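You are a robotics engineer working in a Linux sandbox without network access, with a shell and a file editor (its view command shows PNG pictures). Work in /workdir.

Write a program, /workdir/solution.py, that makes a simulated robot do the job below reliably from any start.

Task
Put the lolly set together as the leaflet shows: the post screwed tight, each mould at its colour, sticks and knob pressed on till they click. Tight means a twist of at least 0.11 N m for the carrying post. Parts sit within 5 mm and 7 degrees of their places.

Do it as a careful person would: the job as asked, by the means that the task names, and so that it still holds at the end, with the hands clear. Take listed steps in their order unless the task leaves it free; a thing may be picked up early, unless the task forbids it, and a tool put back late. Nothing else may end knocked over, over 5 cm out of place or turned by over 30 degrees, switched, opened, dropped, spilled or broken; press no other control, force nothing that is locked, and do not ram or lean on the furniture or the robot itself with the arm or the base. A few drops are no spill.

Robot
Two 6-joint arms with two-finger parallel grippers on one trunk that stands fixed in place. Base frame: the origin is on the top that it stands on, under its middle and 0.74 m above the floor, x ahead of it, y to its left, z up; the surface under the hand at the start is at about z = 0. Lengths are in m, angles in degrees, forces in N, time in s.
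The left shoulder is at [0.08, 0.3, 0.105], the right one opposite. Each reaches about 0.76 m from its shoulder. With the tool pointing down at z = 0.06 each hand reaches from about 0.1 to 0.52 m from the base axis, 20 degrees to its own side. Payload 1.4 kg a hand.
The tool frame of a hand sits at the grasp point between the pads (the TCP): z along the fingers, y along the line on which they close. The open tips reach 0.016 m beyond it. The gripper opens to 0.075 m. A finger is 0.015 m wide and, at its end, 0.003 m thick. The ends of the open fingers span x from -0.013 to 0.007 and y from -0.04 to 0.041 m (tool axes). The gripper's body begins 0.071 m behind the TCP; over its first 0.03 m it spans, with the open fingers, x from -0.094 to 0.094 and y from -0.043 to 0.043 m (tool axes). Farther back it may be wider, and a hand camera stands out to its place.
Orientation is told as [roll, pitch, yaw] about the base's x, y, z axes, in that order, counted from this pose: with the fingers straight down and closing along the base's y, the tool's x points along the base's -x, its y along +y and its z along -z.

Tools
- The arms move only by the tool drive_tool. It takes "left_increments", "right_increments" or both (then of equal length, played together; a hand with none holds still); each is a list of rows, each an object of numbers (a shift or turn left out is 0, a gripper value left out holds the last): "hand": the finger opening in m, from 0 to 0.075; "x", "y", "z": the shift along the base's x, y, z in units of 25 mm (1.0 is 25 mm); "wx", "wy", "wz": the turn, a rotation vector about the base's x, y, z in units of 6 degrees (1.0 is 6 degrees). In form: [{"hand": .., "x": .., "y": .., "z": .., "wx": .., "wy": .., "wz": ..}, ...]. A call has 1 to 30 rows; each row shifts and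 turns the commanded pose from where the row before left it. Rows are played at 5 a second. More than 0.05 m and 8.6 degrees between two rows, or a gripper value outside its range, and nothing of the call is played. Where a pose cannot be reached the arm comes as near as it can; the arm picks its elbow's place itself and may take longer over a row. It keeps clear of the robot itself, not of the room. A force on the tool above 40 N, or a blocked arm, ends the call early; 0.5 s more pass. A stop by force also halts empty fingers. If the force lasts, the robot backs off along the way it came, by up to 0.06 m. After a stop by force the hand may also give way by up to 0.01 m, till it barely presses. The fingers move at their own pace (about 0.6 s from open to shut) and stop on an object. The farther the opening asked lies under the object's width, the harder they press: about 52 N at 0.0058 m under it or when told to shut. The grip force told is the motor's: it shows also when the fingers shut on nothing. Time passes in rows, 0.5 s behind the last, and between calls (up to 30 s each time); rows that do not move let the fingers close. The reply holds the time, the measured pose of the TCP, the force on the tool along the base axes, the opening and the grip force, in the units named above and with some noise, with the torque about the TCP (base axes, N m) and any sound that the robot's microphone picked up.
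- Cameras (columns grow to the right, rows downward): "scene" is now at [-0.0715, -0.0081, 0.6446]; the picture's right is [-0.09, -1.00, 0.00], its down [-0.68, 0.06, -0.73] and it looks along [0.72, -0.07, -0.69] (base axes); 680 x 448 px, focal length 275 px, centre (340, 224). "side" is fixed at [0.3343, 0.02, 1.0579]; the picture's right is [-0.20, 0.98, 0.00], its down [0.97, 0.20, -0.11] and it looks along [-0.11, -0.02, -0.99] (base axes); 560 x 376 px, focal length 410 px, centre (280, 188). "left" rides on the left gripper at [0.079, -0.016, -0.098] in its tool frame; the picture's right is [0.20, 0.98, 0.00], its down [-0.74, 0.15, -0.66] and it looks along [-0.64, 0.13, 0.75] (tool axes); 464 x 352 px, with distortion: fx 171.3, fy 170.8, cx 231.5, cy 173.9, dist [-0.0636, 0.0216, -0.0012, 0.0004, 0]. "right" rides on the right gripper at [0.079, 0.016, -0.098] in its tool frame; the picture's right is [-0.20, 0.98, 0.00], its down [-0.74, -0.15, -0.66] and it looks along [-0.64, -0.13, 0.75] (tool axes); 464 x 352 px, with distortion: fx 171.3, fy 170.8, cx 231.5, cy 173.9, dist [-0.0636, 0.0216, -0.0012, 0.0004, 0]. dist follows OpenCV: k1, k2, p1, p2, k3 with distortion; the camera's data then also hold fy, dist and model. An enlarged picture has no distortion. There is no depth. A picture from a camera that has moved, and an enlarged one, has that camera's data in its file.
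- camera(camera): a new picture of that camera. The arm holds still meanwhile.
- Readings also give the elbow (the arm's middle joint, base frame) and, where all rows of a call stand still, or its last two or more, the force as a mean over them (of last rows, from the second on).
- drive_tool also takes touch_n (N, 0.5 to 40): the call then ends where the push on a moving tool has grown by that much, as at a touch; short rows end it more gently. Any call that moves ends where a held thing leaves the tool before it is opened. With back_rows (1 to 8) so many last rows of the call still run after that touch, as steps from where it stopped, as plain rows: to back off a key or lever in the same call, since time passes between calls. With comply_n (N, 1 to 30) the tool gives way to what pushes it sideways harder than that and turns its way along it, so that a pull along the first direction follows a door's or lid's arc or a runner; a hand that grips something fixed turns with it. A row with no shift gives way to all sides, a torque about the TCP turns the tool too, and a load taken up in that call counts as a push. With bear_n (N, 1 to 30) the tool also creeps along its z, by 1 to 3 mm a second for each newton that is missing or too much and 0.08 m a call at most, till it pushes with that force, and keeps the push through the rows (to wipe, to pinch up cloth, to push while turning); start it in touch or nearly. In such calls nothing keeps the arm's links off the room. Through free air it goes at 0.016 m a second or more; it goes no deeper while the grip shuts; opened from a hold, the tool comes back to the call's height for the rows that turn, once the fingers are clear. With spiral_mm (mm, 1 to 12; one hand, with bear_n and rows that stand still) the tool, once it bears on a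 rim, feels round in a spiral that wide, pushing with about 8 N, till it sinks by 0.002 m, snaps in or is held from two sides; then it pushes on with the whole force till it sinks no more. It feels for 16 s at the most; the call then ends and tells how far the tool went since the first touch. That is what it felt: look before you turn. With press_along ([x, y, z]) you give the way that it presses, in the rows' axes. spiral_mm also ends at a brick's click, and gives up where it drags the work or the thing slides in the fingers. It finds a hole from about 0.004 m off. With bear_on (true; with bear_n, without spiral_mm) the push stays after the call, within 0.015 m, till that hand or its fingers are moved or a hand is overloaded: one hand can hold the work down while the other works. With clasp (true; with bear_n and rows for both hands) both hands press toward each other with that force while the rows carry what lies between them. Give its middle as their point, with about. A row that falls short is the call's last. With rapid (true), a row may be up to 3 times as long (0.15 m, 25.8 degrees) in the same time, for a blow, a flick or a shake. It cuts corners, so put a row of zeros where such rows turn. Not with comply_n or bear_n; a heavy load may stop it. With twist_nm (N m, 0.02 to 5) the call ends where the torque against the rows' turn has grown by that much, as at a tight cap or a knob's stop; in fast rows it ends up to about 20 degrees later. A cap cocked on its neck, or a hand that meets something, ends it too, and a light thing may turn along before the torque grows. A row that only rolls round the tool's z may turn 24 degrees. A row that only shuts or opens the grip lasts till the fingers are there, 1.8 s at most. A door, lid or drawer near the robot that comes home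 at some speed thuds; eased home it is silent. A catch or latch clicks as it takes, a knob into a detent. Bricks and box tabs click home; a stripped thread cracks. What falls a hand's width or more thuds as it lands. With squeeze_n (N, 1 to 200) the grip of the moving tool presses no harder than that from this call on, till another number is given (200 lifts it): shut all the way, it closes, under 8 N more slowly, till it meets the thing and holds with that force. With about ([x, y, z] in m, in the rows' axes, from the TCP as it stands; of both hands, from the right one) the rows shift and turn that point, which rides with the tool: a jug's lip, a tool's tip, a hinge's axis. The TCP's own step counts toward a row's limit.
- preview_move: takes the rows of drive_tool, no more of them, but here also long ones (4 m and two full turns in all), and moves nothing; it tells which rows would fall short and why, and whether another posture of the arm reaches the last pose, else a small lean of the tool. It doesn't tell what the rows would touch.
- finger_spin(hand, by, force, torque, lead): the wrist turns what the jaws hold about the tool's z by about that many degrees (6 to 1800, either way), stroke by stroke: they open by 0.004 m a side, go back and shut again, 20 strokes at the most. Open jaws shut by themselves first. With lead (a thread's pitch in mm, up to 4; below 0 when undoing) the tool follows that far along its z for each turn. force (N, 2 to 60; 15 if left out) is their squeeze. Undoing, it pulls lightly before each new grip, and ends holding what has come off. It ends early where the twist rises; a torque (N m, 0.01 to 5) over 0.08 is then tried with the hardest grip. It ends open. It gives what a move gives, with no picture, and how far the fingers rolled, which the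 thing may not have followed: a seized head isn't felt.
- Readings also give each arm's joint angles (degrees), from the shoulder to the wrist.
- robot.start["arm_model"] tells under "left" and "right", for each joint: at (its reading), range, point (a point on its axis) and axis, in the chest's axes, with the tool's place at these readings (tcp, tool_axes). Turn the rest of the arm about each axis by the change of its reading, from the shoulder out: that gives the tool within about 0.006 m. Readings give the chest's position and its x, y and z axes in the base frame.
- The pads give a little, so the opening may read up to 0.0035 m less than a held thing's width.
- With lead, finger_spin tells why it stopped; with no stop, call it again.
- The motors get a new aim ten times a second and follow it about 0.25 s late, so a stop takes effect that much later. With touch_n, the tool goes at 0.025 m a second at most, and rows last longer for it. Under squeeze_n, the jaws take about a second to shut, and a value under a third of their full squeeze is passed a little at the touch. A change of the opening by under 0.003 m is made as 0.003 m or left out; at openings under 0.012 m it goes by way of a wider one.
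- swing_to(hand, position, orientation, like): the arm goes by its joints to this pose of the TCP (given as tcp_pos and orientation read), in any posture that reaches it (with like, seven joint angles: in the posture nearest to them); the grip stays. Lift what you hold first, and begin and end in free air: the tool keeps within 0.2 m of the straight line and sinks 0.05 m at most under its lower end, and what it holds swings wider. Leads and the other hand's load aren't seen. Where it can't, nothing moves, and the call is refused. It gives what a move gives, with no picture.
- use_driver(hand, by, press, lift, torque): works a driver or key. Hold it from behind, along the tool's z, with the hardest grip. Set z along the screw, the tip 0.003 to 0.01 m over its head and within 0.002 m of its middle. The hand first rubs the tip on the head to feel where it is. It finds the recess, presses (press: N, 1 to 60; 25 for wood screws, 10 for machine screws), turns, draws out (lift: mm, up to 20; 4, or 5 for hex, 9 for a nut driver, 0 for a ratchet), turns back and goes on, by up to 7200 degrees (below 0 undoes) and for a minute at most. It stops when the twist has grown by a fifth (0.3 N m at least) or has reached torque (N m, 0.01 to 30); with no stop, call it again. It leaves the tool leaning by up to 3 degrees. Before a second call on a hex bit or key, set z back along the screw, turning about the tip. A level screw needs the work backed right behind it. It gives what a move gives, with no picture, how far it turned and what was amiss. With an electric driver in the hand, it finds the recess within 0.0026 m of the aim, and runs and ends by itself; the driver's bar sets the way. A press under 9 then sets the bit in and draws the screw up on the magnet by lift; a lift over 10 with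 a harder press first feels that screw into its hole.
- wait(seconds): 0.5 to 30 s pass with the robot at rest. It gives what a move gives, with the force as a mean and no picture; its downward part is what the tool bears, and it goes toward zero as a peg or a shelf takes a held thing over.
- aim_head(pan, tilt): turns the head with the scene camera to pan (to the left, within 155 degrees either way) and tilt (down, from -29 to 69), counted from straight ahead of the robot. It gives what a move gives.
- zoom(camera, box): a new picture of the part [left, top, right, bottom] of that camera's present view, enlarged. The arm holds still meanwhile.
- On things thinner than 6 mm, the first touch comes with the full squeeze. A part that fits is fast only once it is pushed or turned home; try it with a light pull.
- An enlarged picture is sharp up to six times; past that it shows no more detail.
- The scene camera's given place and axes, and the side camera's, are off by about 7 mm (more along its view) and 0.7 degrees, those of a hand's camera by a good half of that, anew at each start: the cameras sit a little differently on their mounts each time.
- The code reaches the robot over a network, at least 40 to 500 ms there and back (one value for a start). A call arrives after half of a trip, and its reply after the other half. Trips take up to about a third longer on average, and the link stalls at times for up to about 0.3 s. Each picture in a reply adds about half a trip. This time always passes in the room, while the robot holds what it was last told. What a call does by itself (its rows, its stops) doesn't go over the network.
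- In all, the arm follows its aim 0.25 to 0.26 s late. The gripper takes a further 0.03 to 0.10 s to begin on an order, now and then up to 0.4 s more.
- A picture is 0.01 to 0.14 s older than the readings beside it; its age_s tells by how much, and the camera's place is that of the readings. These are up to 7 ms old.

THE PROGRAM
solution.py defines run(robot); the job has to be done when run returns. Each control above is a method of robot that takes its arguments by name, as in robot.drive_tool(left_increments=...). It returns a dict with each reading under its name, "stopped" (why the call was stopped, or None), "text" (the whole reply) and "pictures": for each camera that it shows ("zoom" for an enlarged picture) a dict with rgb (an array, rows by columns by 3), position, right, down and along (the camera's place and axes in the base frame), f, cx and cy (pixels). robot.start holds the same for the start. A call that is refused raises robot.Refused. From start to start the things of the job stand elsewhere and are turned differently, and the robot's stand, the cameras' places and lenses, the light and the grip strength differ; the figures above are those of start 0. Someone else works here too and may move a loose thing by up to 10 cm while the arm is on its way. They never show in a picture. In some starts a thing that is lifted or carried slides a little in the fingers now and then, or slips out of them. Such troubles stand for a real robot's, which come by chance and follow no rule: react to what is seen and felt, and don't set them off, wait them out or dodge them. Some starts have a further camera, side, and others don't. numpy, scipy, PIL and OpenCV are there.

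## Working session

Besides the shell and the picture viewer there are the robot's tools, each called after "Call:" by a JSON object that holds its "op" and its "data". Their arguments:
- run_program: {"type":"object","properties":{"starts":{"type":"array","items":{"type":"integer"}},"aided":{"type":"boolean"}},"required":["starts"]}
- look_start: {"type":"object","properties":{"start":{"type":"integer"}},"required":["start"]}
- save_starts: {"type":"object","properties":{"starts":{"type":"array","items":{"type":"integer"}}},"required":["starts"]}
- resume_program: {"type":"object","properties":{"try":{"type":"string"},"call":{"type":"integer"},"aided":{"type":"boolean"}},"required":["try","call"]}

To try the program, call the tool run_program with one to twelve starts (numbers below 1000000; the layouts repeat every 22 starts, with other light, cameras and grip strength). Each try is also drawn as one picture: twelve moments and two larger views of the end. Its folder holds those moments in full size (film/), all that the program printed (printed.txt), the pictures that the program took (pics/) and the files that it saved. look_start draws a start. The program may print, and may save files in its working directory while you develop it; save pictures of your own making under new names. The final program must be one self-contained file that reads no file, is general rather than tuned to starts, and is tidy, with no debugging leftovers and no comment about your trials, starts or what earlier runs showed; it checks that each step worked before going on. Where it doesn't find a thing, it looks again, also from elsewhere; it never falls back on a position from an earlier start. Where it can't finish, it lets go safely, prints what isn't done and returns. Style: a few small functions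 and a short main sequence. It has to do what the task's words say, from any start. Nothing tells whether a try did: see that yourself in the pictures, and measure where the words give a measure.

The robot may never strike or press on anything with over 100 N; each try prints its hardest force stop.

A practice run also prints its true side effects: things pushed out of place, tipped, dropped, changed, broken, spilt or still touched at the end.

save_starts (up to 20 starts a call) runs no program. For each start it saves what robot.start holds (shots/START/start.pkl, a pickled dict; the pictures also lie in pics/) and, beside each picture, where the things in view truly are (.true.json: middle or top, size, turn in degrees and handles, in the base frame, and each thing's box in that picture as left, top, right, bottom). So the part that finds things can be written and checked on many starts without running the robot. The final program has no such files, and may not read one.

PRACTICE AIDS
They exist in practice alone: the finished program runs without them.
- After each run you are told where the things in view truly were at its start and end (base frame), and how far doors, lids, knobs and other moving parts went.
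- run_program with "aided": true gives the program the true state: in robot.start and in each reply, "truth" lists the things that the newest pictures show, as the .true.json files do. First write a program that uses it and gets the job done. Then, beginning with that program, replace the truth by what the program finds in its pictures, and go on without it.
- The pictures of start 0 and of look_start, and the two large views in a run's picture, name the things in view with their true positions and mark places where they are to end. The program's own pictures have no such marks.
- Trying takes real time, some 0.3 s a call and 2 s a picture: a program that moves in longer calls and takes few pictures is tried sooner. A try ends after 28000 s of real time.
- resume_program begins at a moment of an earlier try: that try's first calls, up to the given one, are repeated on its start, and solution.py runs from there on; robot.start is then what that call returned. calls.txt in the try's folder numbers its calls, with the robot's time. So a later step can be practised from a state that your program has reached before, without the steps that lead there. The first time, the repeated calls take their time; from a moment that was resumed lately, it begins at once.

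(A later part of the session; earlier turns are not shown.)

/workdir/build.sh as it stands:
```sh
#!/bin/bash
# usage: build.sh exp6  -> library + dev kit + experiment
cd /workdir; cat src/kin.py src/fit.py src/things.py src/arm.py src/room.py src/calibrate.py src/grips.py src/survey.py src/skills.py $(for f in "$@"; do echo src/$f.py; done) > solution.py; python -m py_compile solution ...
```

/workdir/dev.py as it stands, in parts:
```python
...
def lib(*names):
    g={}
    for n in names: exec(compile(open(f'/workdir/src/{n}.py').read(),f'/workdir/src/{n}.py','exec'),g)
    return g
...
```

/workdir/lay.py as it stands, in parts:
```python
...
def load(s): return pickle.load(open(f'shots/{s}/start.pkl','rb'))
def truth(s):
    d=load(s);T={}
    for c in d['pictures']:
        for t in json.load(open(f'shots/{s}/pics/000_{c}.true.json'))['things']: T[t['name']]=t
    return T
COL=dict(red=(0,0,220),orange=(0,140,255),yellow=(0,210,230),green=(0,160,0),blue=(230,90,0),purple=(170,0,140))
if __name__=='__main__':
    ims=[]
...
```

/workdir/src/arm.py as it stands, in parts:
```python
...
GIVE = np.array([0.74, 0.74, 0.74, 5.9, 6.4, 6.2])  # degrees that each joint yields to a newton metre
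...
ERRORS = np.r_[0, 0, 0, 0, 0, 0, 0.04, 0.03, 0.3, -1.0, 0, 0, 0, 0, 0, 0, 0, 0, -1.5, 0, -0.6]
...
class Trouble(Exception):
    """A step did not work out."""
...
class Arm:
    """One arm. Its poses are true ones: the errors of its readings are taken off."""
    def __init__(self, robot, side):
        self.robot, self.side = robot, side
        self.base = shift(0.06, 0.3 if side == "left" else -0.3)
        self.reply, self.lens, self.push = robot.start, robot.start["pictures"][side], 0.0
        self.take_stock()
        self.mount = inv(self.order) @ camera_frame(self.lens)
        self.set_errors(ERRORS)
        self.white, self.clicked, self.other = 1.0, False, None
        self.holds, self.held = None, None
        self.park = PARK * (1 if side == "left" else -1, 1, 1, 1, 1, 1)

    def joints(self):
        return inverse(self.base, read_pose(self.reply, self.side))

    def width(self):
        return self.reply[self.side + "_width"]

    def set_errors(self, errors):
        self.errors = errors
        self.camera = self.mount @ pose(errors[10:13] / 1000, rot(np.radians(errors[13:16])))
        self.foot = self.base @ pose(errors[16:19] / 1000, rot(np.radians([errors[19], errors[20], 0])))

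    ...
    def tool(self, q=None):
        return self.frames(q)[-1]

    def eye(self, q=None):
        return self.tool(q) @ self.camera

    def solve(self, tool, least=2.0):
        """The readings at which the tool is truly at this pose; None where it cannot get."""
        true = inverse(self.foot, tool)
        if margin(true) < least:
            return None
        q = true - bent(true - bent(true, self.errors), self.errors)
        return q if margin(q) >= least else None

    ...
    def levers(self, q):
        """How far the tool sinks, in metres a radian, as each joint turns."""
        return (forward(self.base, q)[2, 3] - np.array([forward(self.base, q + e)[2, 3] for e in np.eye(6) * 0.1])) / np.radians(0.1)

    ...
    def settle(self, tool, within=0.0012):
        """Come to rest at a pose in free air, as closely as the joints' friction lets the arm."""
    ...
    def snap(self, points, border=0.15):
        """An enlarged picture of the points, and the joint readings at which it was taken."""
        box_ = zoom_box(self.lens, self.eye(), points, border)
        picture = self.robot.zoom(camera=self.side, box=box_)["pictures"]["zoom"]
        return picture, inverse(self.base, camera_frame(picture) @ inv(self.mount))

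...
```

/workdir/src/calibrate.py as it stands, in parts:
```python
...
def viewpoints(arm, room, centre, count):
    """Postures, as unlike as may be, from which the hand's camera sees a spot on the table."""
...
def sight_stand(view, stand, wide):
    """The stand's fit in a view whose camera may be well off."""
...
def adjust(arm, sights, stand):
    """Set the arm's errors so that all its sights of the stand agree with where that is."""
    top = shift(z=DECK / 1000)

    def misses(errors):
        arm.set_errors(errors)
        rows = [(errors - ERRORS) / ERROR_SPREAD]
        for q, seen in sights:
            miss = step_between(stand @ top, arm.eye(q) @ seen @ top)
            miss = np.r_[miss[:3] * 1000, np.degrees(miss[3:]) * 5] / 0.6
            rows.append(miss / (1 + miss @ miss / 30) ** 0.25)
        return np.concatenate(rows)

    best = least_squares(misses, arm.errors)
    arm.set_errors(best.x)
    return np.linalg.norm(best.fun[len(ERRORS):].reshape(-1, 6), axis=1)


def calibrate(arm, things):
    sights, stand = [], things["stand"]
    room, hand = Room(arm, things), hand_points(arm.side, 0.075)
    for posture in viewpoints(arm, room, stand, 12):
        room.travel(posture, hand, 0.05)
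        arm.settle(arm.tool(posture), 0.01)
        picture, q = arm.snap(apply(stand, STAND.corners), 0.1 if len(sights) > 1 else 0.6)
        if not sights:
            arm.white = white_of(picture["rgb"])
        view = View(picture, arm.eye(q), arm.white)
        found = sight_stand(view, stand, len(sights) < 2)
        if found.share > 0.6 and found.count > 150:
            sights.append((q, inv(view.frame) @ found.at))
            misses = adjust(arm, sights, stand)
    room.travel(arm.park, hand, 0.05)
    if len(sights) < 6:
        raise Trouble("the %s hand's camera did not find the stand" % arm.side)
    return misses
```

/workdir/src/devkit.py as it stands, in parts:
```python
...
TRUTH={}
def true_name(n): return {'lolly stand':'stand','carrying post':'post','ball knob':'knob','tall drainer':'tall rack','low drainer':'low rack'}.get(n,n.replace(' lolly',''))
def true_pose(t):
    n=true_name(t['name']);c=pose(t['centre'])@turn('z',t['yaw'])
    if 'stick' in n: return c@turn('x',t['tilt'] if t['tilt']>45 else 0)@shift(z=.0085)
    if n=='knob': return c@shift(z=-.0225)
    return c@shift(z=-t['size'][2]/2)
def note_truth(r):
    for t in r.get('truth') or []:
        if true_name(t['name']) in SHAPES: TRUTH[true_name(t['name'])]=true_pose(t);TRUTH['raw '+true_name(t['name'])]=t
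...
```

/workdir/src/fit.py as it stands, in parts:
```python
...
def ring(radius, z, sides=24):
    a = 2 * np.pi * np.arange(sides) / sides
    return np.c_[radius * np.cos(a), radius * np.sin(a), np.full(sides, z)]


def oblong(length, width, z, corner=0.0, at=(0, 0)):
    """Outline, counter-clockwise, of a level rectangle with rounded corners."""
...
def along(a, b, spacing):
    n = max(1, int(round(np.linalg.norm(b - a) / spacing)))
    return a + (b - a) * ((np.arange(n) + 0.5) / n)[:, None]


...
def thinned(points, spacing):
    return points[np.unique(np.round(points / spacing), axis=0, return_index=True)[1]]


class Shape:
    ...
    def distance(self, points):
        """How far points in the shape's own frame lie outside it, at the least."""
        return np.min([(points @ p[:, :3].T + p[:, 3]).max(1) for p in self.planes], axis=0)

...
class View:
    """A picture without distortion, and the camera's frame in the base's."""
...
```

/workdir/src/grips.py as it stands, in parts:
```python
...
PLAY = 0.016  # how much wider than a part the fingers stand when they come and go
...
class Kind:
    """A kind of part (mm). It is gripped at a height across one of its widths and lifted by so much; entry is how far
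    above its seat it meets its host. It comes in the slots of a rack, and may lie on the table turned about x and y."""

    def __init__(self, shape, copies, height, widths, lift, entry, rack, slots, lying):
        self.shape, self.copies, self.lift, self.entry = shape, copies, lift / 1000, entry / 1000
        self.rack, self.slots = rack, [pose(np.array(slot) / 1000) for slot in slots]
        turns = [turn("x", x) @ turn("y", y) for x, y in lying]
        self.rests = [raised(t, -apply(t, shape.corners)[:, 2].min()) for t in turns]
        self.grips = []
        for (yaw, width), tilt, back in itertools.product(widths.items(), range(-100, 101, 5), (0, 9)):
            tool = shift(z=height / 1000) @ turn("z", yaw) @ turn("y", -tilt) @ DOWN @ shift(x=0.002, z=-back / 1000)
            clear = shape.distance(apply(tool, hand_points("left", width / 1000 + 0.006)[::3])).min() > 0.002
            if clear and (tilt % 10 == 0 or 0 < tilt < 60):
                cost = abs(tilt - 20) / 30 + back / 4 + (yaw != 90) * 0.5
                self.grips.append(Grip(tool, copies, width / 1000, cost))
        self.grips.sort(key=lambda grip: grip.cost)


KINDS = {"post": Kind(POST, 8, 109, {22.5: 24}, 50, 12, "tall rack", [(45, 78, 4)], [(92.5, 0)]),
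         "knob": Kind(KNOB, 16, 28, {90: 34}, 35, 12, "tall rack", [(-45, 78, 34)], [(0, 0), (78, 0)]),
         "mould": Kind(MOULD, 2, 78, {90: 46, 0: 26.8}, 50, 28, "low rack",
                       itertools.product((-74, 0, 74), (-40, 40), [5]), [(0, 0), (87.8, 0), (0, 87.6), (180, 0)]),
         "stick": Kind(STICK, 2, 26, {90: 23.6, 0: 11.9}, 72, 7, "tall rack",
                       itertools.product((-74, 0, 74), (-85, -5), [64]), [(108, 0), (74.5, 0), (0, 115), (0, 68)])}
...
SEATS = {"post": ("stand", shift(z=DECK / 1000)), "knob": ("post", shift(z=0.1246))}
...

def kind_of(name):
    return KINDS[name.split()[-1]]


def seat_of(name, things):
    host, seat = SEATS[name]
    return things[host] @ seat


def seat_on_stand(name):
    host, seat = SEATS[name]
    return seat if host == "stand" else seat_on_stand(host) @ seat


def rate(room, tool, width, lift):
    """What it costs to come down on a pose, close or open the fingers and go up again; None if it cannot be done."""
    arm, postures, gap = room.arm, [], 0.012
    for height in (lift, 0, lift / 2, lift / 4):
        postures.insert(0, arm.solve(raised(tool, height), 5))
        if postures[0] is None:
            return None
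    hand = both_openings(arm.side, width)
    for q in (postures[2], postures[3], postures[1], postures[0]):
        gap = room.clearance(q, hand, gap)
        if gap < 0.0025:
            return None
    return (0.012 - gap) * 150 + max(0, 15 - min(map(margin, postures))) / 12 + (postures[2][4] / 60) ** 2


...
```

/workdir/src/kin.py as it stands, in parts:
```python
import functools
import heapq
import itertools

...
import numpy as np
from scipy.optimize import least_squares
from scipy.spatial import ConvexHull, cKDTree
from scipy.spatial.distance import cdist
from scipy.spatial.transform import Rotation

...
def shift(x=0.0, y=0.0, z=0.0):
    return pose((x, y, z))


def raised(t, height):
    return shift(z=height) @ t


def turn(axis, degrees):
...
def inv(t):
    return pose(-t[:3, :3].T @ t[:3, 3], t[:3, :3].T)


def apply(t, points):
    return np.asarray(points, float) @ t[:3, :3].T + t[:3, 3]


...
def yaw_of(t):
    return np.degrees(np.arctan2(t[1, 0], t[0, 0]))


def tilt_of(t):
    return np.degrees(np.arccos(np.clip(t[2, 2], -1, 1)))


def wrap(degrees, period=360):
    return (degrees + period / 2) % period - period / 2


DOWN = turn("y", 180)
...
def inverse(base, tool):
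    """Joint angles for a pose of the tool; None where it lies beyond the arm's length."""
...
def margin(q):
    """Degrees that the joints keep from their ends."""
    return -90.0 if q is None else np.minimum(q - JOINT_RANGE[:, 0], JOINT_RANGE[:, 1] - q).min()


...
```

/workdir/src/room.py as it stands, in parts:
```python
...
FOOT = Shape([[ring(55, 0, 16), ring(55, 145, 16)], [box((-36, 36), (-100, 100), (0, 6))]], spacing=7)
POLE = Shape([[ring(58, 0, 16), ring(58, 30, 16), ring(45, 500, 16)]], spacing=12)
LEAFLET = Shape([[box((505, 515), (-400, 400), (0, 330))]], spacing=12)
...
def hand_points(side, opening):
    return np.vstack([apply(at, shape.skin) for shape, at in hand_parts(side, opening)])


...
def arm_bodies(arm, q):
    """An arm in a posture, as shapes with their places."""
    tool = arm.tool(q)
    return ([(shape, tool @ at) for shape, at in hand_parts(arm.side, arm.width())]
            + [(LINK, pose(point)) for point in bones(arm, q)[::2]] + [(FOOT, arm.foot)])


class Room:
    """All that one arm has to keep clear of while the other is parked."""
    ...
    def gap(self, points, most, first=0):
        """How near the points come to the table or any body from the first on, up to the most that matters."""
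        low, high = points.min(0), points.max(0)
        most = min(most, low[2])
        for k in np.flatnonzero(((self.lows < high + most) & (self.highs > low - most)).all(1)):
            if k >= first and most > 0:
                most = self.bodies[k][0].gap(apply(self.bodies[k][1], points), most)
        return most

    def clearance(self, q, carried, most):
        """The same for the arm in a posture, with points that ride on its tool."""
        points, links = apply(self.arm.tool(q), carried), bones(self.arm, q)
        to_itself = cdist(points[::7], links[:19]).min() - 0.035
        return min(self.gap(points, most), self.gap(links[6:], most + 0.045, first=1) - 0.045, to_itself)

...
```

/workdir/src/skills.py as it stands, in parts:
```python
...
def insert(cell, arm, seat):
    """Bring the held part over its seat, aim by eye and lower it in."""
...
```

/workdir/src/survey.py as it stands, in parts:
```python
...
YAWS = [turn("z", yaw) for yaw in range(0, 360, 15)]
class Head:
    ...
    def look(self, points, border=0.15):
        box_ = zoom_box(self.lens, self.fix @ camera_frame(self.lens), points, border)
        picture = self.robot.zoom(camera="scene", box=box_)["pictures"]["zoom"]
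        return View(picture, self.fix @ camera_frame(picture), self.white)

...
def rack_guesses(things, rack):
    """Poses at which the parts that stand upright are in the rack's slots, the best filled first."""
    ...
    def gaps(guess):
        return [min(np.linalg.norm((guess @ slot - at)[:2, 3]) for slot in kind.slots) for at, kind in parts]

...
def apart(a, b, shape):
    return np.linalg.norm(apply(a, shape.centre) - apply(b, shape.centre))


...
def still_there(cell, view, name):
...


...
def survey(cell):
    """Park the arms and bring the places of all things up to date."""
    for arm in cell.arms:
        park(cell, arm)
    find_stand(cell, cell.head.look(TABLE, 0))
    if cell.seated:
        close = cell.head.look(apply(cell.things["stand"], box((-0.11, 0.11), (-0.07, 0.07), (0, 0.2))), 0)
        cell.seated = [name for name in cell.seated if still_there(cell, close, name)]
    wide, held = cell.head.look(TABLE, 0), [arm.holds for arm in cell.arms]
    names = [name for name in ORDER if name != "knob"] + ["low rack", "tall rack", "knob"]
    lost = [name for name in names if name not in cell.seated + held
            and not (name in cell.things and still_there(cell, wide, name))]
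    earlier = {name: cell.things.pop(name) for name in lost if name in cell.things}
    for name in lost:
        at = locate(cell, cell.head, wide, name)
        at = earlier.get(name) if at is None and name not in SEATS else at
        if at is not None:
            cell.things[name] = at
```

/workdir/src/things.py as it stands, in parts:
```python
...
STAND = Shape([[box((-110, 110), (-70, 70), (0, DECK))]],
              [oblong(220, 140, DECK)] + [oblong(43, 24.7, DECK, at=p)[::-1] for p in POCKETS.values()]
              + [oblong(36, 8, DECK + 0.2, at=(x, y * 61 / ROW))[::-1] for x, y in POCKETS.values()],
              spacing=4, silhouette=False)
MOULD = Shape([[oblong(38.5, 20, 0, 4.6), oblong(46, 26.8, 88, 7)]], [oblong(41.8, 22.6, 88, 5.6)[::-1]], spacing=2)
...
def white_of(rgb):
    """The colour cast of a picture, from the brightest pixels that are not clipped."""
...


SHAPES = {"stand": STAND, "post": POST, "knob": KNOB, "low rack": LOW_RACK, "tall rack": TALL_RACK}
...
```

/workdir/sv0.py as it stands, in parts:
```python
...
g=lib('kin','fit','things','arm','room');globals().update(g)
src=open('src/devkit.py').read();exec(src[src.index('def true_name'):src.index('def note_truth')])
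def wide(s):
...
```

```bash
cd /workdir && python - <<'E'
s=open('src/grips.py').read()
s=s[:s.index('def rate(room')]
s=s.replace('''    def __init__(self, shape, copies, height, widths, lift, entry, rack, slots, lying):
        self.shape, self.copies, self.lift, self.entry = shape, copies, lift / 1000, entry / 1000
''','''    def __init__(self, shape, copies, height, widths, lift, entry, push, rack, slots, lying):
        self.shape, self.copies, self.lift, self.entry, self.push = shape, copies, lift / 1000, entry / 1000, push
''')
s=s.replace('''    above its seat it meets its host. It comes in the slots of a rack, and may lie on the table turned about x and y."""''','''    above its seat it meets its host, and push the most that fastening it takes (N). It comes in the slots of a rack,
    and may lie on the table turned about x and y."""''')
s=s.replace('50, 12, "tall rack"','50, 12, 12, "tall rack"').replace('35, 12, "tall rack"','35, 11, 32, "tall rack"').replace('50, 28, "low rack"','50, 28, 0, "low rack"').replace('72, 7, "tall rack"','72, 7, 32, "tall rack"')
s=s.replace('''

def kind_of(name):''','''# The leaflet's steps.
STEPS = [["post"], ["knob"]] + [[colour + kind for colour in row] for row in (("yellow", "orange", "red"), ("purple", "blue", "green"))
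                                for kind in (" mould", " stick")]
ORDER = sum(STEPS, [])


def kind_of(name):''')
open('src/grips.py','w').write(s.rstrip()+'\n')

s=open('src/arm.py').read()
s=s.replace('''        self.white, self.clicked, self.other = 1.0, False, None
        self.holds, self.held = None, None
''','''        self.white, self.calibrated, self.clicked, self.other = 1.0, False, False, None
        self.holds, self.held, self.span = None, None, 0.0
''')
open('src/arm.py','w').write(s)

s=open('src/calibrate.py').read()
s=s[:s.index('def calibrate(arm')]
s+='''def calibrate(cell, arm):
    """Measure an arm's errors from views of the stand, which has to stay where it is meanwhile."""
    sights, stand = [], cell.things["stand"]
    room, hand = cell.room(arm), hand_points(arm.side, 0.075)
    arm.set_errors(ERRORS)
    for posture in viewpoints(arm, room, apply(stand, STAND.centre), 12):
        room.travel(posture, hand, 0.05)
        arm.settle(arm.tool(posture), 0.01)
        picture, q = arm.snap(apply(stand, STAND.corners), 0.1 if len(sights) > 1 else 0.6)
        if not sights:
            arm.white = white_of(picture["rgb"])
        view = View(picture, arm.eye(q), arm.white)
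        found = sight_stand(view, stand, len(sights) < 2)
        if found.share > 0.6 and found.count > 150:
            sights.append((q, inv(view.frame) @ found.at))
            adjust(arm, sights, stand)
    room.travel(arm.park, hand, 0.05)
    if len(sights) < 7 or not still_there(cell, cell.head.look(apply(stand, STAND.corners)), "stand"):
        arm.set_errors(ERRORS)
        raise Trouble("the %s hand's camera did not find the stand where it was" % arm.side)
    arm.calibrated = True
'''
s=s.replace('''    best = least_squares(misses, arm.errors)
    arm.set_errors(best.x)
    return np.linalg.norm(best.fun[len(ERRORS):].reshape(-1, 6), axis=1)
''','''    arm.set_errors(least_squares(misses, arm.errors).x)
''')
open('src/calibrate.py','w').write(s)

s=open('src/kin.py').read()
s=s.replace('''from scipy.optimize import least_squares
''','''from scipy.optimize import least_squares
from scipy.sparse import coo_matrix
from scipy.sparse.csgraph import dijkstra
''').replace('import heapq\n','')
open('src/kin.py','w').write(s)
E
cat > src/cell.py <<'E'

# ---------------------------------------------------------------- what the robot knows


class Cell:
    """The robot, where the things are believed to be, which parts are in their seats, and which have been made fast."""

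    def __init__(self, robot):
        self.things, self.seated, self.fast, self.head = {}, [], set(), None
        self.arms = [Arm(robot, "left"), Arm(robot, "right")]
        self.arms[0].other, self.arms[1].other = self.arms[::-1]

    def room(self, arm, *without):
        return Room(arm, self.things, without + (arm.holds,))

    def with_stand_at(self, at):
        motion = at @ inv(self.things.get("stand", at))
        return {**self.things, **{name: motion @ self.things[name] for name in self.seated}, "stand": at}

    def place(self, name, at):
        self.things = self.with_stand_at(at) if name == "stand" else {**self.things, name: at}

    def bodies(self, name, at):
        """What else there is, as shapes with their places, if a thing is at a pose."""
        things = self.with_stand_at(at) if name == "stand" else dict(self.things)
        things.update({arm.holds: arm.tool() @ arm.held for arm in self.arms if arm.holds})
        return ([(SHAPES[other], place) for other, place in things.items() if other != name]
                + [body for arm in self.arms for body in arm_bodies(arm, arm.joints())])

    def slots(self, name):
        """The free slots of a part's rack."""
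        kind = kind_of(name)
        slots = [self.things[kind.rack] @ slot for slot in kind.slots if kind.rack in self.things]
        return [slot for slot in slots
                if all(apart(slot, at, kind.shape) > 0.03 for other, at in self.things.items() if other != name and other in SEATS)]

    def at_seat(self, name, above):
        """Whether a part stands in its seat, at most so far above it."""
        if name not in self.things:
            return False
        off = inv(seat_of(name, self.things)) @ self.things[name]
        return (np.hypot(*off[:2, 3]) < 0.004 and -0.004 < off[2, 3] < above and tilt_of(off) < 5
                and (kind_of(name).copies > 2 or abs(wrap(yaw_of(off), 180)) < 6))


def travel(cell, arm, q):
    """Bring the arm, with what it holds, to a posture, once the other is out of the way."""
    if np.abs(arm.other.aim - arm.other.park).max() > 3:
        travel_alone(cell, arm.other, arm.other.park)
    travel_alone(cell, arm, q)


def travel_alone(cell, arm, q):
    points = hand_points(arm.side, arm.width())
    if arm.holds:
        points = np.vstack([points, apply(arm.held, SHAPES[arm.holds].skin)])
    cell.room(arm).travel(q, points)


def park(cell, arm):
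    if np.abs(arm.aim - arm.park).max() > 3:
        travel_alone(cell, arm, arm.park)
E
cat > src/plan.py <<'E'

# ---------------------------------------------------------------- choosing grips and places


@functools.lru_cache(maxsize=None)
def both_openings(side, width):
    return thinned(np.vstack([hand_points(side, width), hand_points(side, width + PLAY)]), 0.002)


def rate(room, tool, width, lift, push=0, spare=1):
    """What it costs to come down on a pose, work the fingers, push and go up again; None if it cannot be done.

    With spare, room is kept for things to turn out a little differently."""
    arm, postures, gap = room.arm, [], 0.012
    for height in (0, lift, lift / 4, lift / 2):
        postures.append(arm.solve(raised(tool, height), 2 + 4 * spare))
        if postures[-1] is None:
            return None
    if push and margin(postures[0] + push * arm.levers(postures[0]) * GIVE) < 1 + 2 * spare:
        return None
    for q in postures:
        gap = room.clearance(q, both_openings(arm.side, round(width, 4)), gap)
        if gap < 0.001 + 0.0025 * spare:
            return None
    return (0.012 - gap) * 150 + max(0, 15 - min(map(margin, postures))) / 12 + (postures[0][4] / 60) ** 2


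def best_hold(room, kind, grip, at, **manner):
    """Cost and pose, in the part's frame, of the best way to use a grip on a part at a pose; None if there is none."""
    costs = [(rate(room, at @ tool, grip.width, kind.lift, **manner), k) for k, tool in enumerate(grip.tools)
             if abs((at @ tool)[2, 1]) < 0.5]
    cost, k = min(((cost, k) for cost, k in costs if cost is not None), default=(None, None))
    return None if cost is None else (cost, grip.tools[k])


def pressing(kind, grip):
    """The push that a grip is to give at the seat: none if it is too flat for that."""
    return kind.push if tilt_of(grip.tools[0] @ DOWN) < 63 else 0


Option = collections.namedtuple("Option", "cost arm grip hold")


def options(cell, name, at, things=None, seat=False):
    """All ways to hold a part at a pose, the cheapest first."""
    kind, found = kind_of(name), []
    for arm in cell.arms:
        room = Room(arm, things or cell.things, [name])
        for grip in kind.grips:
            best = best_hold(room, kind, grip, at, push=pressing(kind, grip) * seat)
            found += [Option(grip.cost + best[0], arm, grip, best[1])] if best else []
    return sorted(found, key=lambda option: option.cost)


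def best_match(choices, name, at, things, seat=False):
    """The cheapest of the ways to hold a part that also serves at another pose, with the cost of both; or None."""
    kind, best = kind_of(name), None
    rooms = {arm: Room(arm, things, [name]) for arm in {option.arm for option in choices}}
    for option in choices:
        if best and option.cost >= best.cost:
            break
        there = best_hold(rooms[option.arm], kind, option.grip, at, push=pressing(kind, option.grip) * seat)
        if there and (not best or option.cost + there[0] < best.cost):
            best = option._replace(cost=option.cost + there[0])
    return best


def waystations(cell, name):
    """Poses at which a part can be set down on its way: free slots of its rack and free spots on the table."""
    kind, room = kind_of(name), cell.room(cell.arms[0], name)
    spots = sorted(itertools.product(np.arange(0.14, 0.44, 0.04), np.arange(-0.4, 0.41, 0.04)),
                   key=lambda spot: np.hypot(spot[0] - 0.26, (abs(spot[1]) - 0.06) / 2))
    clear = ring(0.075, 0.04)
    spots = [spot for spot in spots if room.gap(clear + (*spot, 0), 0.012) >= 0.012 and room.gap(clear * (0, 0, 1) + (*spot, 0), 0.03) >= 0.03]
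    lying = [centred_on(spot, kind.shape, yaw @ rest) for spot in spots[:10] for rest in kind.rests[:2]
             for yaw in YAWS[:None if tilt_of(rest) else len(YAWS) // kind.copies:2]]
    return lying + cell.slots(name) if kind.shape is MOULD else cell.slots(name) + lying


def centred_on(spot, shape, at):
    return shift(*(spot - apply(at, shape.centre)[:2])) @ at


def best_waystation(cell, name, choices, reaches):
    """A waystation, and how to hold the part, from which it can go on to its seat; failing that, the handiest one."""
    onward = options(cell, name, seat_of(name, cell.things), seat=True)
    fallback = []
    for at in waystations(cell, name):
        option = reaches(at) if choices is None else best_match(choices, name, at, cell.things)
        if option and best_match(onward, name, at, cell.things):
            return at, option
        fallback += [(at, option)] if option else []
    if not fallback:
        raise Trouble("there is no place to set the %s down" % name)
    return max(fallback[::len(fallback) // 8 + 1], key=lambda item: len(options(cell, name, item[0])))

# ---------------------------------------------------------------- where to carry the stand

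CARRY_LIFT = 0.016


class Floor:
    """The poses, on a grid about its present one, that the stand can be carried to just above the table."""

    def __init__(self, cell):
        stand = cell.things["stand"]
        axes = [np.r_[np.arange(now, low, -0.01)[:0:-1], np.arange(now, max(high, now + 0.001), 0.01)]
                for now, low, high in ((stand[0, 3], 0.13, 0.42), (stand[1, 3], -0.2, 0.2))]
        self.nodes = np.stack(np.meshgrid(*axes, yaw_of(stand) + np.arange(0, 360, 7.5), indexing="ij"), -1)
        index = np.arange(self.nodes.size // 3).reshape(self.nodes.shape[:3])
        self.nodes = self.nodes.reshape(-1, 3)
        self.gaps, start = self.measure(cell), self.nearest(stand)
        toll = np.where(self.gaps < min(0.004, self.gaps[start]), np.inf, 1 + 30 * np.clip(1 - self.gaps / 0.025, 0, 1) ** 3)
        links = []
        for step in itertools.product((0, 1, -1), repeat=3):
            ends = np.roll(np.pad(index, ((1, 1), (1, 1), (0, 0)), constant_values=-1), step, (0, 1, 2))[1:-1, 1:-1]
            a, b = index[ends >= 0], ends[ends >= 0]
            links.append(np.c_[np.linalg.norm(step) * (toll[a] + toll[b] - 1 + 1e-9) if any(step) else toll[a], a, b])
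        links = np.vstack(links)
        links = links[np.isfinite(links[:, 0])]
        graph = coo_matrix((links[:, 0], links[:, 1:].T.astype(int)), (index.size, index.size))
        self.costs, self.before = dijkstra(graph, indices=start, return_predecessors=True)

    def measure(self, cell):
        """The gap between the stand and all else at each pose."""
        bodies = [(SHAPES[name], at) for name, at in cell.things.items() if name not in ["stand"] + cell.seated]
        bodies += [(POLE, np.eye(4)), (LEAFLET, np.eye(4))] + [(FOOT, arm.foot) for arm in cell.arms]
        free = np.ones((600, 600), np.uint8)
        for shape, at in bodies:
            for piece in shape.pieces:
                cv2.fillConvexPoly(free, cv2.convexHull(np.round(apply(at, piece)[:, :2] * 500 + (150, 300)).astype(np.int32)), 0)
        room = cv2.distanceTransform(free, cv2.DIST_L2, cv2.DIST_MASK_PRECISE) / 500
        corners = oblong(0.22, 0.14, 0)
        outline = np.vstack([corners] + [along(a, b, 0.01) for a, b in zip(corners, np.roll(corners, 1, 0))]) @ (1, 1j, 0)
        points = (self.nodes[:, :2] @ (1, 1j))[:, None] + np.exp(1j * np.radians(self.nodes[:, 2:])) * outline
        return room[np.round(points.imag * 500 + 300).astype(int), np.round(points.real * 500 + 150).astype(int)].min(1)

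    def pose(self, node):
        return shift(*self.nodes[node, :2]) @ turn("z", self.nodes[node, 2])

    def distances(self, at):
        return np.hypot(np.linalg.norm(self.nodes[:, :2] - at[:2, 3], axis=1), wrap(self.nodes[:, 2] - yaw_of(at)) / 750)

    def nearest(self, at):
        return int(np.argmin(self.distances(at)))

    def path(self, goal):
        nodes = [int(np.argmin(self.distances(goal) + np.where(np.isfinite(self.costs), 0, 9)))]
        while self.before[nodes[0]] >= 0:
            nodes.insert(0, self.before[nodes[0]])
        return [self.pose(node) for node in nodes]

    def stations(self, arm, side, count):
        """Poses, not too alike, at which a long side of the stand faces the arm at a handy distance."""
        to_arm = (arm.base[:2, 3] - self.nodes[:, :2]) @ (1, 1j)
        askew = wrap(np.degrees(np.angle(to_arm)) - self.nodes[:, 2] - 90 * side)
        scores = ((askew / 40) ** 2 + ((np.abs(to_arm) - 0.39) / 0.08) ** 2 + self.costs / 200
                  + np.clip(1 - self.gaps / 0.025, 0, 1))
        while count and np.isfinite(scores.min()):
            at = self.pose(np.argmin(scores))
            scores[self.distances(at) < 0.035] = np.inf
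            count -= 1
            yield at


def step_cost(cell, picks, stand, bound):
    """What it costs to put the parts on if the stand is at a pose, as far as that is less than the bound."""
    things, total = cell.with_stand_at(stand), 0.0
    for name, choices in picks.items():
        seat = seat_of(name, things)
        best = best_match(choices, name, seat, things, seat=True)
        total += best.cost if best else 8 + min([o.cost for o in options(cell, name, seat, things, True)], default=40)
        things[name] = seat
        if total >= bound:
            break
    return total


def best_station(cell, names):
    """Where the stand is best for putting on these parts of one row; None if that is where it is."""
    things, picks = dict(cell.things), {}
    for name in names:
        picks[name] = options(cell, name, things[name], things)
        del things[name]
    best, bound = None, step_cost(cell, picks, cell.things["stand"], np.inf) - 3
    if bound > 2 * len(names):
        floor, side = Floor(cell), np.sign(seat_on_stand(names[0])[1, 3])
        arms = sorted(cell.arms, key=lambda arm: sum(np.linalg.norm((cell.things[name] - arm.base)[:2, 3]) for name in names))
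        for at in itertools.chain(floor.stations(arms[0], side, 10), floor.stations(arms[1], side, 3)):
            cost = step_cost(cell, picks, at, bound)
            if cost < bound:
                best, bound = at, cost - 0.3
    return best


def longest_stroke(cell, path):
    """The way to hold the knob in which an arm can carry the stand farthest along a path, and the poses up to there."""
    knob, best = seat_on_stand("knob"), (0, 0, None)
    for arm in cell.arms:
        room = cell.room(arm, "knob")
        for grip in [grip for grip in KINDS["knob"].grips if grip.cost < 0.7]:
            for hold in grip.tools:
                count, least = 0, 20
                for at in path:
                    postures = [arm.solve(raised(at @ knob @ hold, height), 7) for height in (0, KINDS["knob"].lift)]
                    if any(q is None for q in postures):
                        break
                    count, least = count + 1, min(least, *map(margin, postures))
                merit = (count, least / 10 - grip.cost)
                if merit > best[:2] and rate(room, path[0] @ knob @ hold, grip.width, KINDS["knob"].lift) is not None:
                    best = merit + (Option(0, arm, grip, hold),)
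    if best[0] < 2:
        raise Trouble("no arm can carry the stand on")
    return best[2], path[:best[0]]
E
sed -i 's/^import functools/import collections\nimport functools/' src/kin.py
sed -i 's#src/room.py src/calibrate.py src/grips.py src/survey.py src/skills.py#src/room.py src/grips.py src/cell.py src/survey.py src/calibrate.py src/plan.py src/skills.py#' build.sh
cat > pl1.py <<'E'
from dev import *
from lay import truth,load
import numpy as np,cv2,time,sys,types
g=lib('kin','fit','things','arm','room','grips','cell','survey','calibrate','plan');globals().update(g)
src=open('src/devkit.py').read();exec(src[src.index('def true_name'):src.index('def note_truth')])
def P(t): return '(%.0f %.0f y%.0f t%.0f)'%(*t[:2,3]*1000,yaw_of(t),tilt_of(t))
def make(s):
    cell=Cell(types.SimpleNamespace(start=load(s)));T={}
    for k in (s,s+22):
        try: T.update({true_name(n):true_pose(t) for n,t in truth(k).items() if true_name(n) in SHAPES})
        except FileNotFoundError: pass
    if 'low rack' not in T:
        L=[n for n in T if 'mould' in n and T[n][2,3]>.003];G=rack_guesses({n:T[n] for n in L},'low rack')[0];T['low rack']=G
    cell.things=T;return cell
def sim(s):
    cell=make(s);out=[];t0=time.time()
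    for step in STEPS:
        step=[n for n in step if n in cell.things]
        if len(step)>1:
            goal=best_station(cell,step)
            if goal is not None:
                fl=Floor(cell);path=fl.path(goal);n=0;gap=min(fl.gaps[fl.nearest(p)] for p in path[1:])
                while len(path)>1: o,part=longest_stroke(cell,path);path=path[len(part)-1:];n+=1
                cell.place('stand',goal);out.append('\n   %s %dx gap%.0f:'%(P(goal),n,gap*1000))
        for name in step:
            for k in range(4):
                ch=options(cell,name,cell.things[name]);seat=seat_of(name,cell.things);o=best_match(ch,name,seat,cell.things,True)
                if o: break
                at,o=best_waystation(cell,name,ch,None);cell.things[name]=at;out.append('via%s%s'%(P(at),o.arm.side[0]))
            else: out.append('FAIL')
            out.append('%s:%s%.0f/%.1f'%(name[0]+name.split()[-1][0],o.arm.side[0],tilt_of(o.hold@DOWN),o.cost))
            cell.things[name]=seat;cell.seated.append(name)
    print(s,'%.0fs'%(time.time()-t0),' '.join(out),flush=True)
if __name__=='__main__':
    for s in map(int,sys.argv[1:]):
        try: sim(s)
        except Trouble as e: print(s,'TROUBLE',e)
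E
export OMP_NUM_THREADS=1; (python pl1.py 16 0 & python pl1.py 5 11; wait) 2>&1 | cut -c1-260
```

```text
16 24s pp:r35/1.1 kk:r25/1.2 
   (224 -47 y24 t0) 2x gap24: ym:l35/1.2 om:l50/2.1 rm:l35/1.4 
   (244 43 y152 t0) 2x gap22: ys:r20/1.2 os:r60/1.8 rs:r20/1.2 
   (224 -47 y-156 t0) 1x gap28: pm:l35/1.1 bm:l50/1.7 gm:l35/1.1 
   (244 43 y-28 t0) 2x gap22: ps:r20/1.2 bs:r45/1.9 gs:r20/1.1
5 TROUBLE there is no place to set the red stick down
11 20s pp:r20/0.5 kk:r25/0.7 ym:l30/1.7 om:l45/2.3 rm:l20/1.2 ys:l40/2.8 os:r45/2.7 
   (208 -65 y-160 t0) 1x gap18: pm:l30/1.8 bm:l50/1.8 gm:l20/2.0 ps:r20/1.5 via(315 -389 y-90 t0)r via(212 120 y-90 t74)r bs:l45/2.5 gs:r30/2.0
0 TROUBLE there is no place to set the yellow stick down
```

```bash
cd /workdir && python - <<'E'
s=open('src/grips.py').read()
s=s.replace("def __init__(self, shape, copies, height, widths,","def __init__(self, shape, copies, heights, widths,")
s=s.replace("for (yaw, width), tilt, back in itertools.product(widths.items(), range(-100, 101, 5), (0, 9)):","for height, (yaw, width), tilt, back in itertools.product(heights, widths.items(), range(-110, 111, 5), (0, 9)):")
s=s.replace("            if clear and (tilt % 10 == 0 or 0 < tilt < 60):","            if clear and (tilt % 10 == 0 or 0 < tilt < 90) and (height == heights[0] or abs(tilt) > 65 and back):")
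s=s.replace("POST, 8, 109,","POST, 8, [109],").replace("KNOB, 16, 28,","KNOB, 16, [28],").replace("MOULD, 2, 78,","MOULD, 2, [78],").replace("STICK, 2, 26,","STICK, 2, [26, 16],")
s=s.replace("It is gripped at a height across","It is gripped at one of some heights across")
open('src/grips.py','w').write(s)
s=open('src/room.py').read()
s=s.replace("most = min(most, low[2])","most = min(most, low[2] + 0.002)")
open('src/room.py','w').write(s)
s=open('src/plan.py').read()
s=s.replace('''        total += best.cost if best else 8 + min([o.cost for o in options(cell, name, seat, things, True)], default=40)
''','''        detours = [] if best else options(cell, name, seat, things, seat=True)
        total += best.cost if best else min((option.cost + (8 if choices and option.arm is choices[0].arm else 16)
                                             for option in detours), default=50)
''')
open('src/plan.py','w').write(s)
E
export OMP_NUM_THREADS=1; (python pl1.py 0 3 12 14 & python pl1.py 5 11 13; wait) 2>&1 | cut -c1-260
```

```text
0 26s pp:r35/1.1 kk:r35/1.1 
   (220 -30 y32 t0) 2x gap23: ym:l45/1.1 om:l50/2.1 rm:l20/1.3 
   (230 50 y152 t0) 2x gap25: via(188 -120 y90 t108)r ys:r85/7.7 os:r45/1.9 rs:r20/1.2 
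   (270 -30 y-149 t0) 1x gap37: pm:l35/1.1 bm:l50/1.7 gm:l35/1.1 
   (330 -20 y-44 t0) 1x gap24: ps:r20/1.2 bs:r40/2.8 gs:r20/1.1
5 TROUBLE there is no place to set the red stick down
11 21s pp:r20/0.5 kk:r25/0.7 ym:l30/1.7 om:l45/2.3 rm:l20/1.2 ys:l40/2.8 os:r45/2.7 
   (208 -65 y-160 t0) 1x gap18: pm:l30/1.8 bm:l50/1.8 gm:l20/2.0 
   (228 -15 y-25 t0) 2x gap22: ps:r20/1.2 via(235 -241 y-90 t0)r bs:r50/3.0 gs:r20/1.1
3 21s pp:r45/1.5 kk:l50/1.5 
   (316 5 y42 t0) 2x gap24: ym:l35/1.2 om:l50/2.1 rm:l35/1.4 
   (236 45 y155 t0) 1x gap24: ys:r20/1.2 os:r45/1.9 rs:r80/7.2 pm:l35/1.5 bm:l45/2.5 gm:l30/1.4 
   (276 25 y-33 t0) 2x gap22: ps:r20/1.2 bs:r50/1.8 gs:r20/1.1
13 TROUBLE there is no place to set the red stick down
12 TROUBLE there is no place to set the yellow stick down
14 TROUBLE there is no place to set the yellow stick down
```

```bash
cd /workdir && cat > pl2.py <<'E'
from pl1 import *
for s in (0,3,5,12,13,14):
    cell=make(s);n=[n for n,t in cell.things.items() if 'stick' in n and tilt_of(t)>45][0];at=cell.things[n]
    ch=options(cell,n,at);print(s,n,P(at),'z%.0f'%(at[2,3]*1000),'rack',P(cell.things['tall rack']),len(ch),[(o.arm.side[0],round(tilt_of(o.hold@DOWN)),round(o.hold[2,3]*1000),round(o.cost,1),int((o.hold[2,0]<0)*2-1)) for o in ch][:14])
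    if not ch:
        R=cell.arms[1];room=cell.room(R,n)
        for gr in KINDS['stick'].grips:
            for t in gr.tools:
                T=at@t
                if gr.width>.02 and T[2,2]<-.85:
                    qs=[inverse(R.foot,raised(T,h)) for h in(0,.072)]
                    print('    ',round(tilt_of(t@DOWN)),round(t[2,3]*1000),[None if q is None else q.round().tolist() for q in qs],None if qs[0] is None else round(room.clearance(qs[0],both_openings('right',.0236),.02)*1000,1))
E
python pl2.py 2>&1 | cut -c1-330 | head -70
```

```text
0 yellow stick (302 -122 y118 t108) z17 rack (361 -289 y-94 t0) 1 [('r', 110, 21, np.float64(6.4), 1)]
3 red stick (244 -406 y-11 t108) z17 rack (370 -261 y-88 t0) 4 [('r', 90, 14, np.float64(5.8), 1), ('r', 85, 15, np.float64(5.9), 1), ('r', 80, 16, np.float64(6.0), 1), ('r', 110, 21, np.float64(6.4), 1)]
5 red stick (142 -410 y-118 t108) z17 rack (320 -315 y-90 t0) 0 []
     80 24 [[-132.0, -47.0, 168.0, 66.0, -27.0, 74.0], [-132.0, -51.0, 152.0, 85.0, -27.0, 75.0]] -23.0
     85 24 [[-121.0, -52.0, 166.0, 67.0, -22.0, 87.0], [-120.0, -53.0, 150.0, 84.0, -22.0, 88.0]] -21.3
     90 24 [[-109.0, -55.0, 165.0, 67.0, -17.0, 100.0], [-108.0, -54.0, 148.0, 83.0, -17.0, 100.0]] -15.7
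     100 24 [[-86.0, -52.0, 161.0, 67.0, -6.0, 122.0], [-85.0, -51.0, 145.0, 82.0, -6.0, 123.0]] -24.3
     110 24 [[-70.0, -43.0, 157.0, 67.0, 2.0, 138.0], [-69.0, -43.0, 141.0, 84.0, 2.0, 139.0]] -27.7
     80 26 [[-136.0, -46.0, 166.0, 69.0, -26.0, 70.0], [-135.0, -49.0, 150.0, 88.0, -26.0, 71.0]] -23.3
     80 16 [[-127.0, -50.0, 166.0, 69.0, -27.0, 80.0], [-126.0, -52.0, 149.0, 86.0, -27.0, 81.0]] -20.9
     85 25 [[-124.0, -52.0, 164.0, 70.0, -22.0, 83.0], [-124.0, -52.0, 148.0, 86.0, -22.0, 84.0]] -19.3
     85 15 [[-115.0, -54.0, 164.0, 69.0, -22.0, 93.0], [-114.0, -54.0, 147.0, 84.0, -22.0, 94.0]] -14.2
     90 24 [[-111.0, -55.0, 163.0, 70.0, -17.0, 97.0], [-111.0, -54.0, 146.0, 85.0, -17.0, 98.0]] -18.8
     90 14 [[-102.0, -56.0, 162.0, 68.0, -17.0, 106.0], [-102.0, -54.0, 146.0, 83.0, -17.0, 107.0]] -18.4
     100 22 [[-87.0, -53.0, 159.0, 69.0, -6.0, 121.0], [-86.0, -51.0, 143.0, 84.0, -6.0, 122.0]] -31.5
     110 21 [[-70.0, -43.0, 155.0, 70.0, 2.0, 138.0], [-69.0, -43.0, 139.0, 86.0, 2.0, 139.0]] -24.4
12 yellow stick (189 -135 y-59 t108) z17 rack (370 -265 y-90 t0) 0 []
     80 24 [[83.0, -45.0, 168.0, 39.0, 21.0, -131.0], [83.0, -50.0, 152.0, 59.0, 21.0, -131.0]] -7.3
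     85 24 [[78.0, -42.0, 165.0, 42.0, 16.0, -135.0], [78.0, -47.0, 149.0, 61.0, 16.0, -135.0]] -7.3
     90 24 [[73.0, -39.0, 162.0, 44.0, 11.0, -139.0], [73.0, -43.0, 146.0, 63.0, 11.0, -139.0]] -7.1
     100 24 [[65.0, -30.0, 155.0, 49.0, 4.0, -146.0], [65.0, -34.0, 140.0, 68.0, 4.0, -146.0]] -6.3
     110 24 [[59.0, -21.0, 148.0, 55.0, -1.0, -152.0], [59.0, -25.0, 134.0, 74.0, -1.0, -152.0]] -5.8
     80 26 [[86.0, -47.0, 167.0, 44.0, 22.0, -129.0], [85.0, -50.0, 151.0, 62.0, 22.0, -129.0]] 0.6
     80 16 [[81.0, -46.0, 166.0, 41.0, 20.0, -133.0], [80.0, -49.0, 150.0, 60.0, 20.0, -134.0]] 3.6
     85 25 [[80.0, -44.0, 163.0, 45.0, 16.0, -134.0], [79.0, -47.0, 148.0, 64.0, 16.0, -134.0]] 1.0
     85 15 [[76.0, -43.0, 162.0, 44.0, 15.0, -137.0], [75.0, -45.0, 147.0, 62.0, 15.0, -138.0]] 4.1
     90 24 [[74.0, -41.0, 160.0, 47.0, 12.0, -138.0], [74.0, -43.0, 145.0, 66.0, 12.0, -138.0]] 1.5
     90 14 [[71.0, -39.0, 159.0, 46.0, 11.0, -141.0], [71.0, -41.0, 143.0, 64.0, 11.0, -142.0]] 4.5
     100 22 [[66.0, -32.0, 153.0, 52.0, 4.0, -145.0], [65.0, -35.0, 138.0, 70.0, 4.0, -146.0]] 2.6
     110 21 [[59.0, -22.0, 146.0, 58.0, -1.0, -152.0], [59.0, -26.0, 132.0, 76.0, -1.0, -152.0]] 3.2
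13 red stick (139 -420 y-104 t108) z17 rack (317 -298 y-89 t0) 0 []
     80 24 [[-123.0, -28.0, 162.0, 55.0, -26.0, 69.0], [-122.0, -36.0, 148.0, 78.0, -26.0, 70.0]] -6.9
     85 24 [[-116.0, -33.0, 161.0, 57.0, -22.0, 77.0], [-116.0, -39.0, 147.0, 77.0, -22.0, 77.0]] -6.9
     90 24 [[-109.0, -37.0, 160.0, 58.0, -17.0, 85.0], [-109.0, -41.0, 145.0, 77.0, -17.0, 85.0]] -6.8
     100 24 [[-93.0, -39.0, 158.0, 60.0, -7.0, 101.0], [-93.0, -42.0, 142.0, 78.0, -7.0, 101.0]] -6.2
     110 24 [[-78.0, -36.0, 155.0, 62.0, 2.0, 116.0], [-78.0, -38.0, 139.0, 80.0, 2.0, 116.0]] -5.6
     80 26 [[-125.0, -29.0, 160.0, 59.0, -26.0, 67.0], [-124.0, -36.0, 146.0, 80.0, -26.0, 67.0]] 0.9
     80 16 [[-120.0, -31.0, 160.0, 59.0, -26.0, 72.0], [-119.0, -38.0, 146.0, 80.0, -26.0, 73.0]] 0.5
     85 25 [[-118.0, -34.0, 160.0, 60.0, -22.0, 75.0], [-118.0, -39.0, 145.0, 80.0, -22.0, 75.0]] 0.9
     85 15 [[-113.0, -36.0, 160.0, 60.0, -22.0, 81.0], [-112.0, -40.0, 144.0, 79.0, -22.0, 81.0]] 1.3
     90 24 [[-111.0, -37.0, 159.0, 61.0, -17.0, 83.0], [-110.0, -41.0, 143.0, 79.0, -17.0, 83.0]] 1.1
     90 14 [[-105.0, -39.0, 158.0, 61.0, -17.0, 89.0], [-105.0, -42.0, 143.0, 79.0, -17.0, 89.0]] 0.2
     100 22 [[-94.0, -40.0, 156.0, 62.0, -7.0, 100.0], [-94.0, -41.0, 140.0, 80.0, -7.0, 100.0]] -0.9
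     110 21 [[-78.0, -36.0, 153.0, 64.0, 2.0, 116.0], [-78.0, -38.0, 137.0, 82.0, 2.0, 116.0]] 0.6
14 yellow stick (219 -144 y-79 t108) z17 rack (370 -265 y-90 t0) 0 []
     80 24 [[80.0, -26.0, 161.0, 34.0, 25.0, -114.0], [80.0, -35.0, 148.0, 56.0, 25.0, -114.0]] -7.3
     85 24 [[75.0, -27.0, 159.0, 37.0, 20.0, -117.0], [75.0, -34.0, 145.0, 58.0, 20.0, -118.0]] -7.2
     90 24 [[71.0, -26.0, 156.0, 40.0, 15.0, -121.0], [71.0, -32.0, 142.0, 61.0, 15.0, -122.0]] -7.1
     100 24 [[62.0, -21.0, 151.0, 46.0, 6.0, -129.0], [62.0, -27.0, 137.0, 66.0, 6.0, -129.0]] -6.4
     110 24 [[55.0, -15.0, 144.0, 53.0, -2.0, -136.0], [55.0, -20.0, 131.0, 71.0, -2.0, -136.0]] -5.8
     80 26 [[82.0, -28.0, 160.0, 38.0, 26.0, -112.0], [81.0, -35.0, 146.0, 59.0, 26.0, -112.0]] 0.7
     80 16 [[78.0, -28.0, 159.0, 37.0, 25.0, -116.0], [77.0, -35.0, 145.0, 58.0, 25.0, -116.0]] 3.7
     85 25 [[77.0, -28.0, 158.0, 41.0, 20.0, -116.0], [76.0, -34.0, 143.0, 61.0, 20.0, -116.0]] 1.0
     85 15 [[73.0, -28.0, 157.0, 40.0, 20.0, -120.0], [73.0, -34.0, 142.0, 60.0, 20.0, -120.0]] 4.1
     90 24 [[72.0, -27.0, 155.0, 43.0, 15.0, -120.0], [71.0, -33.0, 140.0, 63.0, 15.0, -121.0]] 1.5
     90 14 [[68.0, -26.0, 154.0, 43.0, 15.0, -124.0], [68.0, -32.0, 139.0, 62.0, 15.0, -124.0]] 4.5
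     100 22 [[63.0, -23.0, 149.0, 49.0, 6.0, -129.0], [62.0, -27.0, 135.0, 68.0, 6.0, -129.0]] 2.5
     110 21 [[55.0, -16.0, 143.0, 55.0, -2.0, -136.0], [55.0, -20.0, 129.0, 73.0, -2.0, -136.0]] 3.1
```

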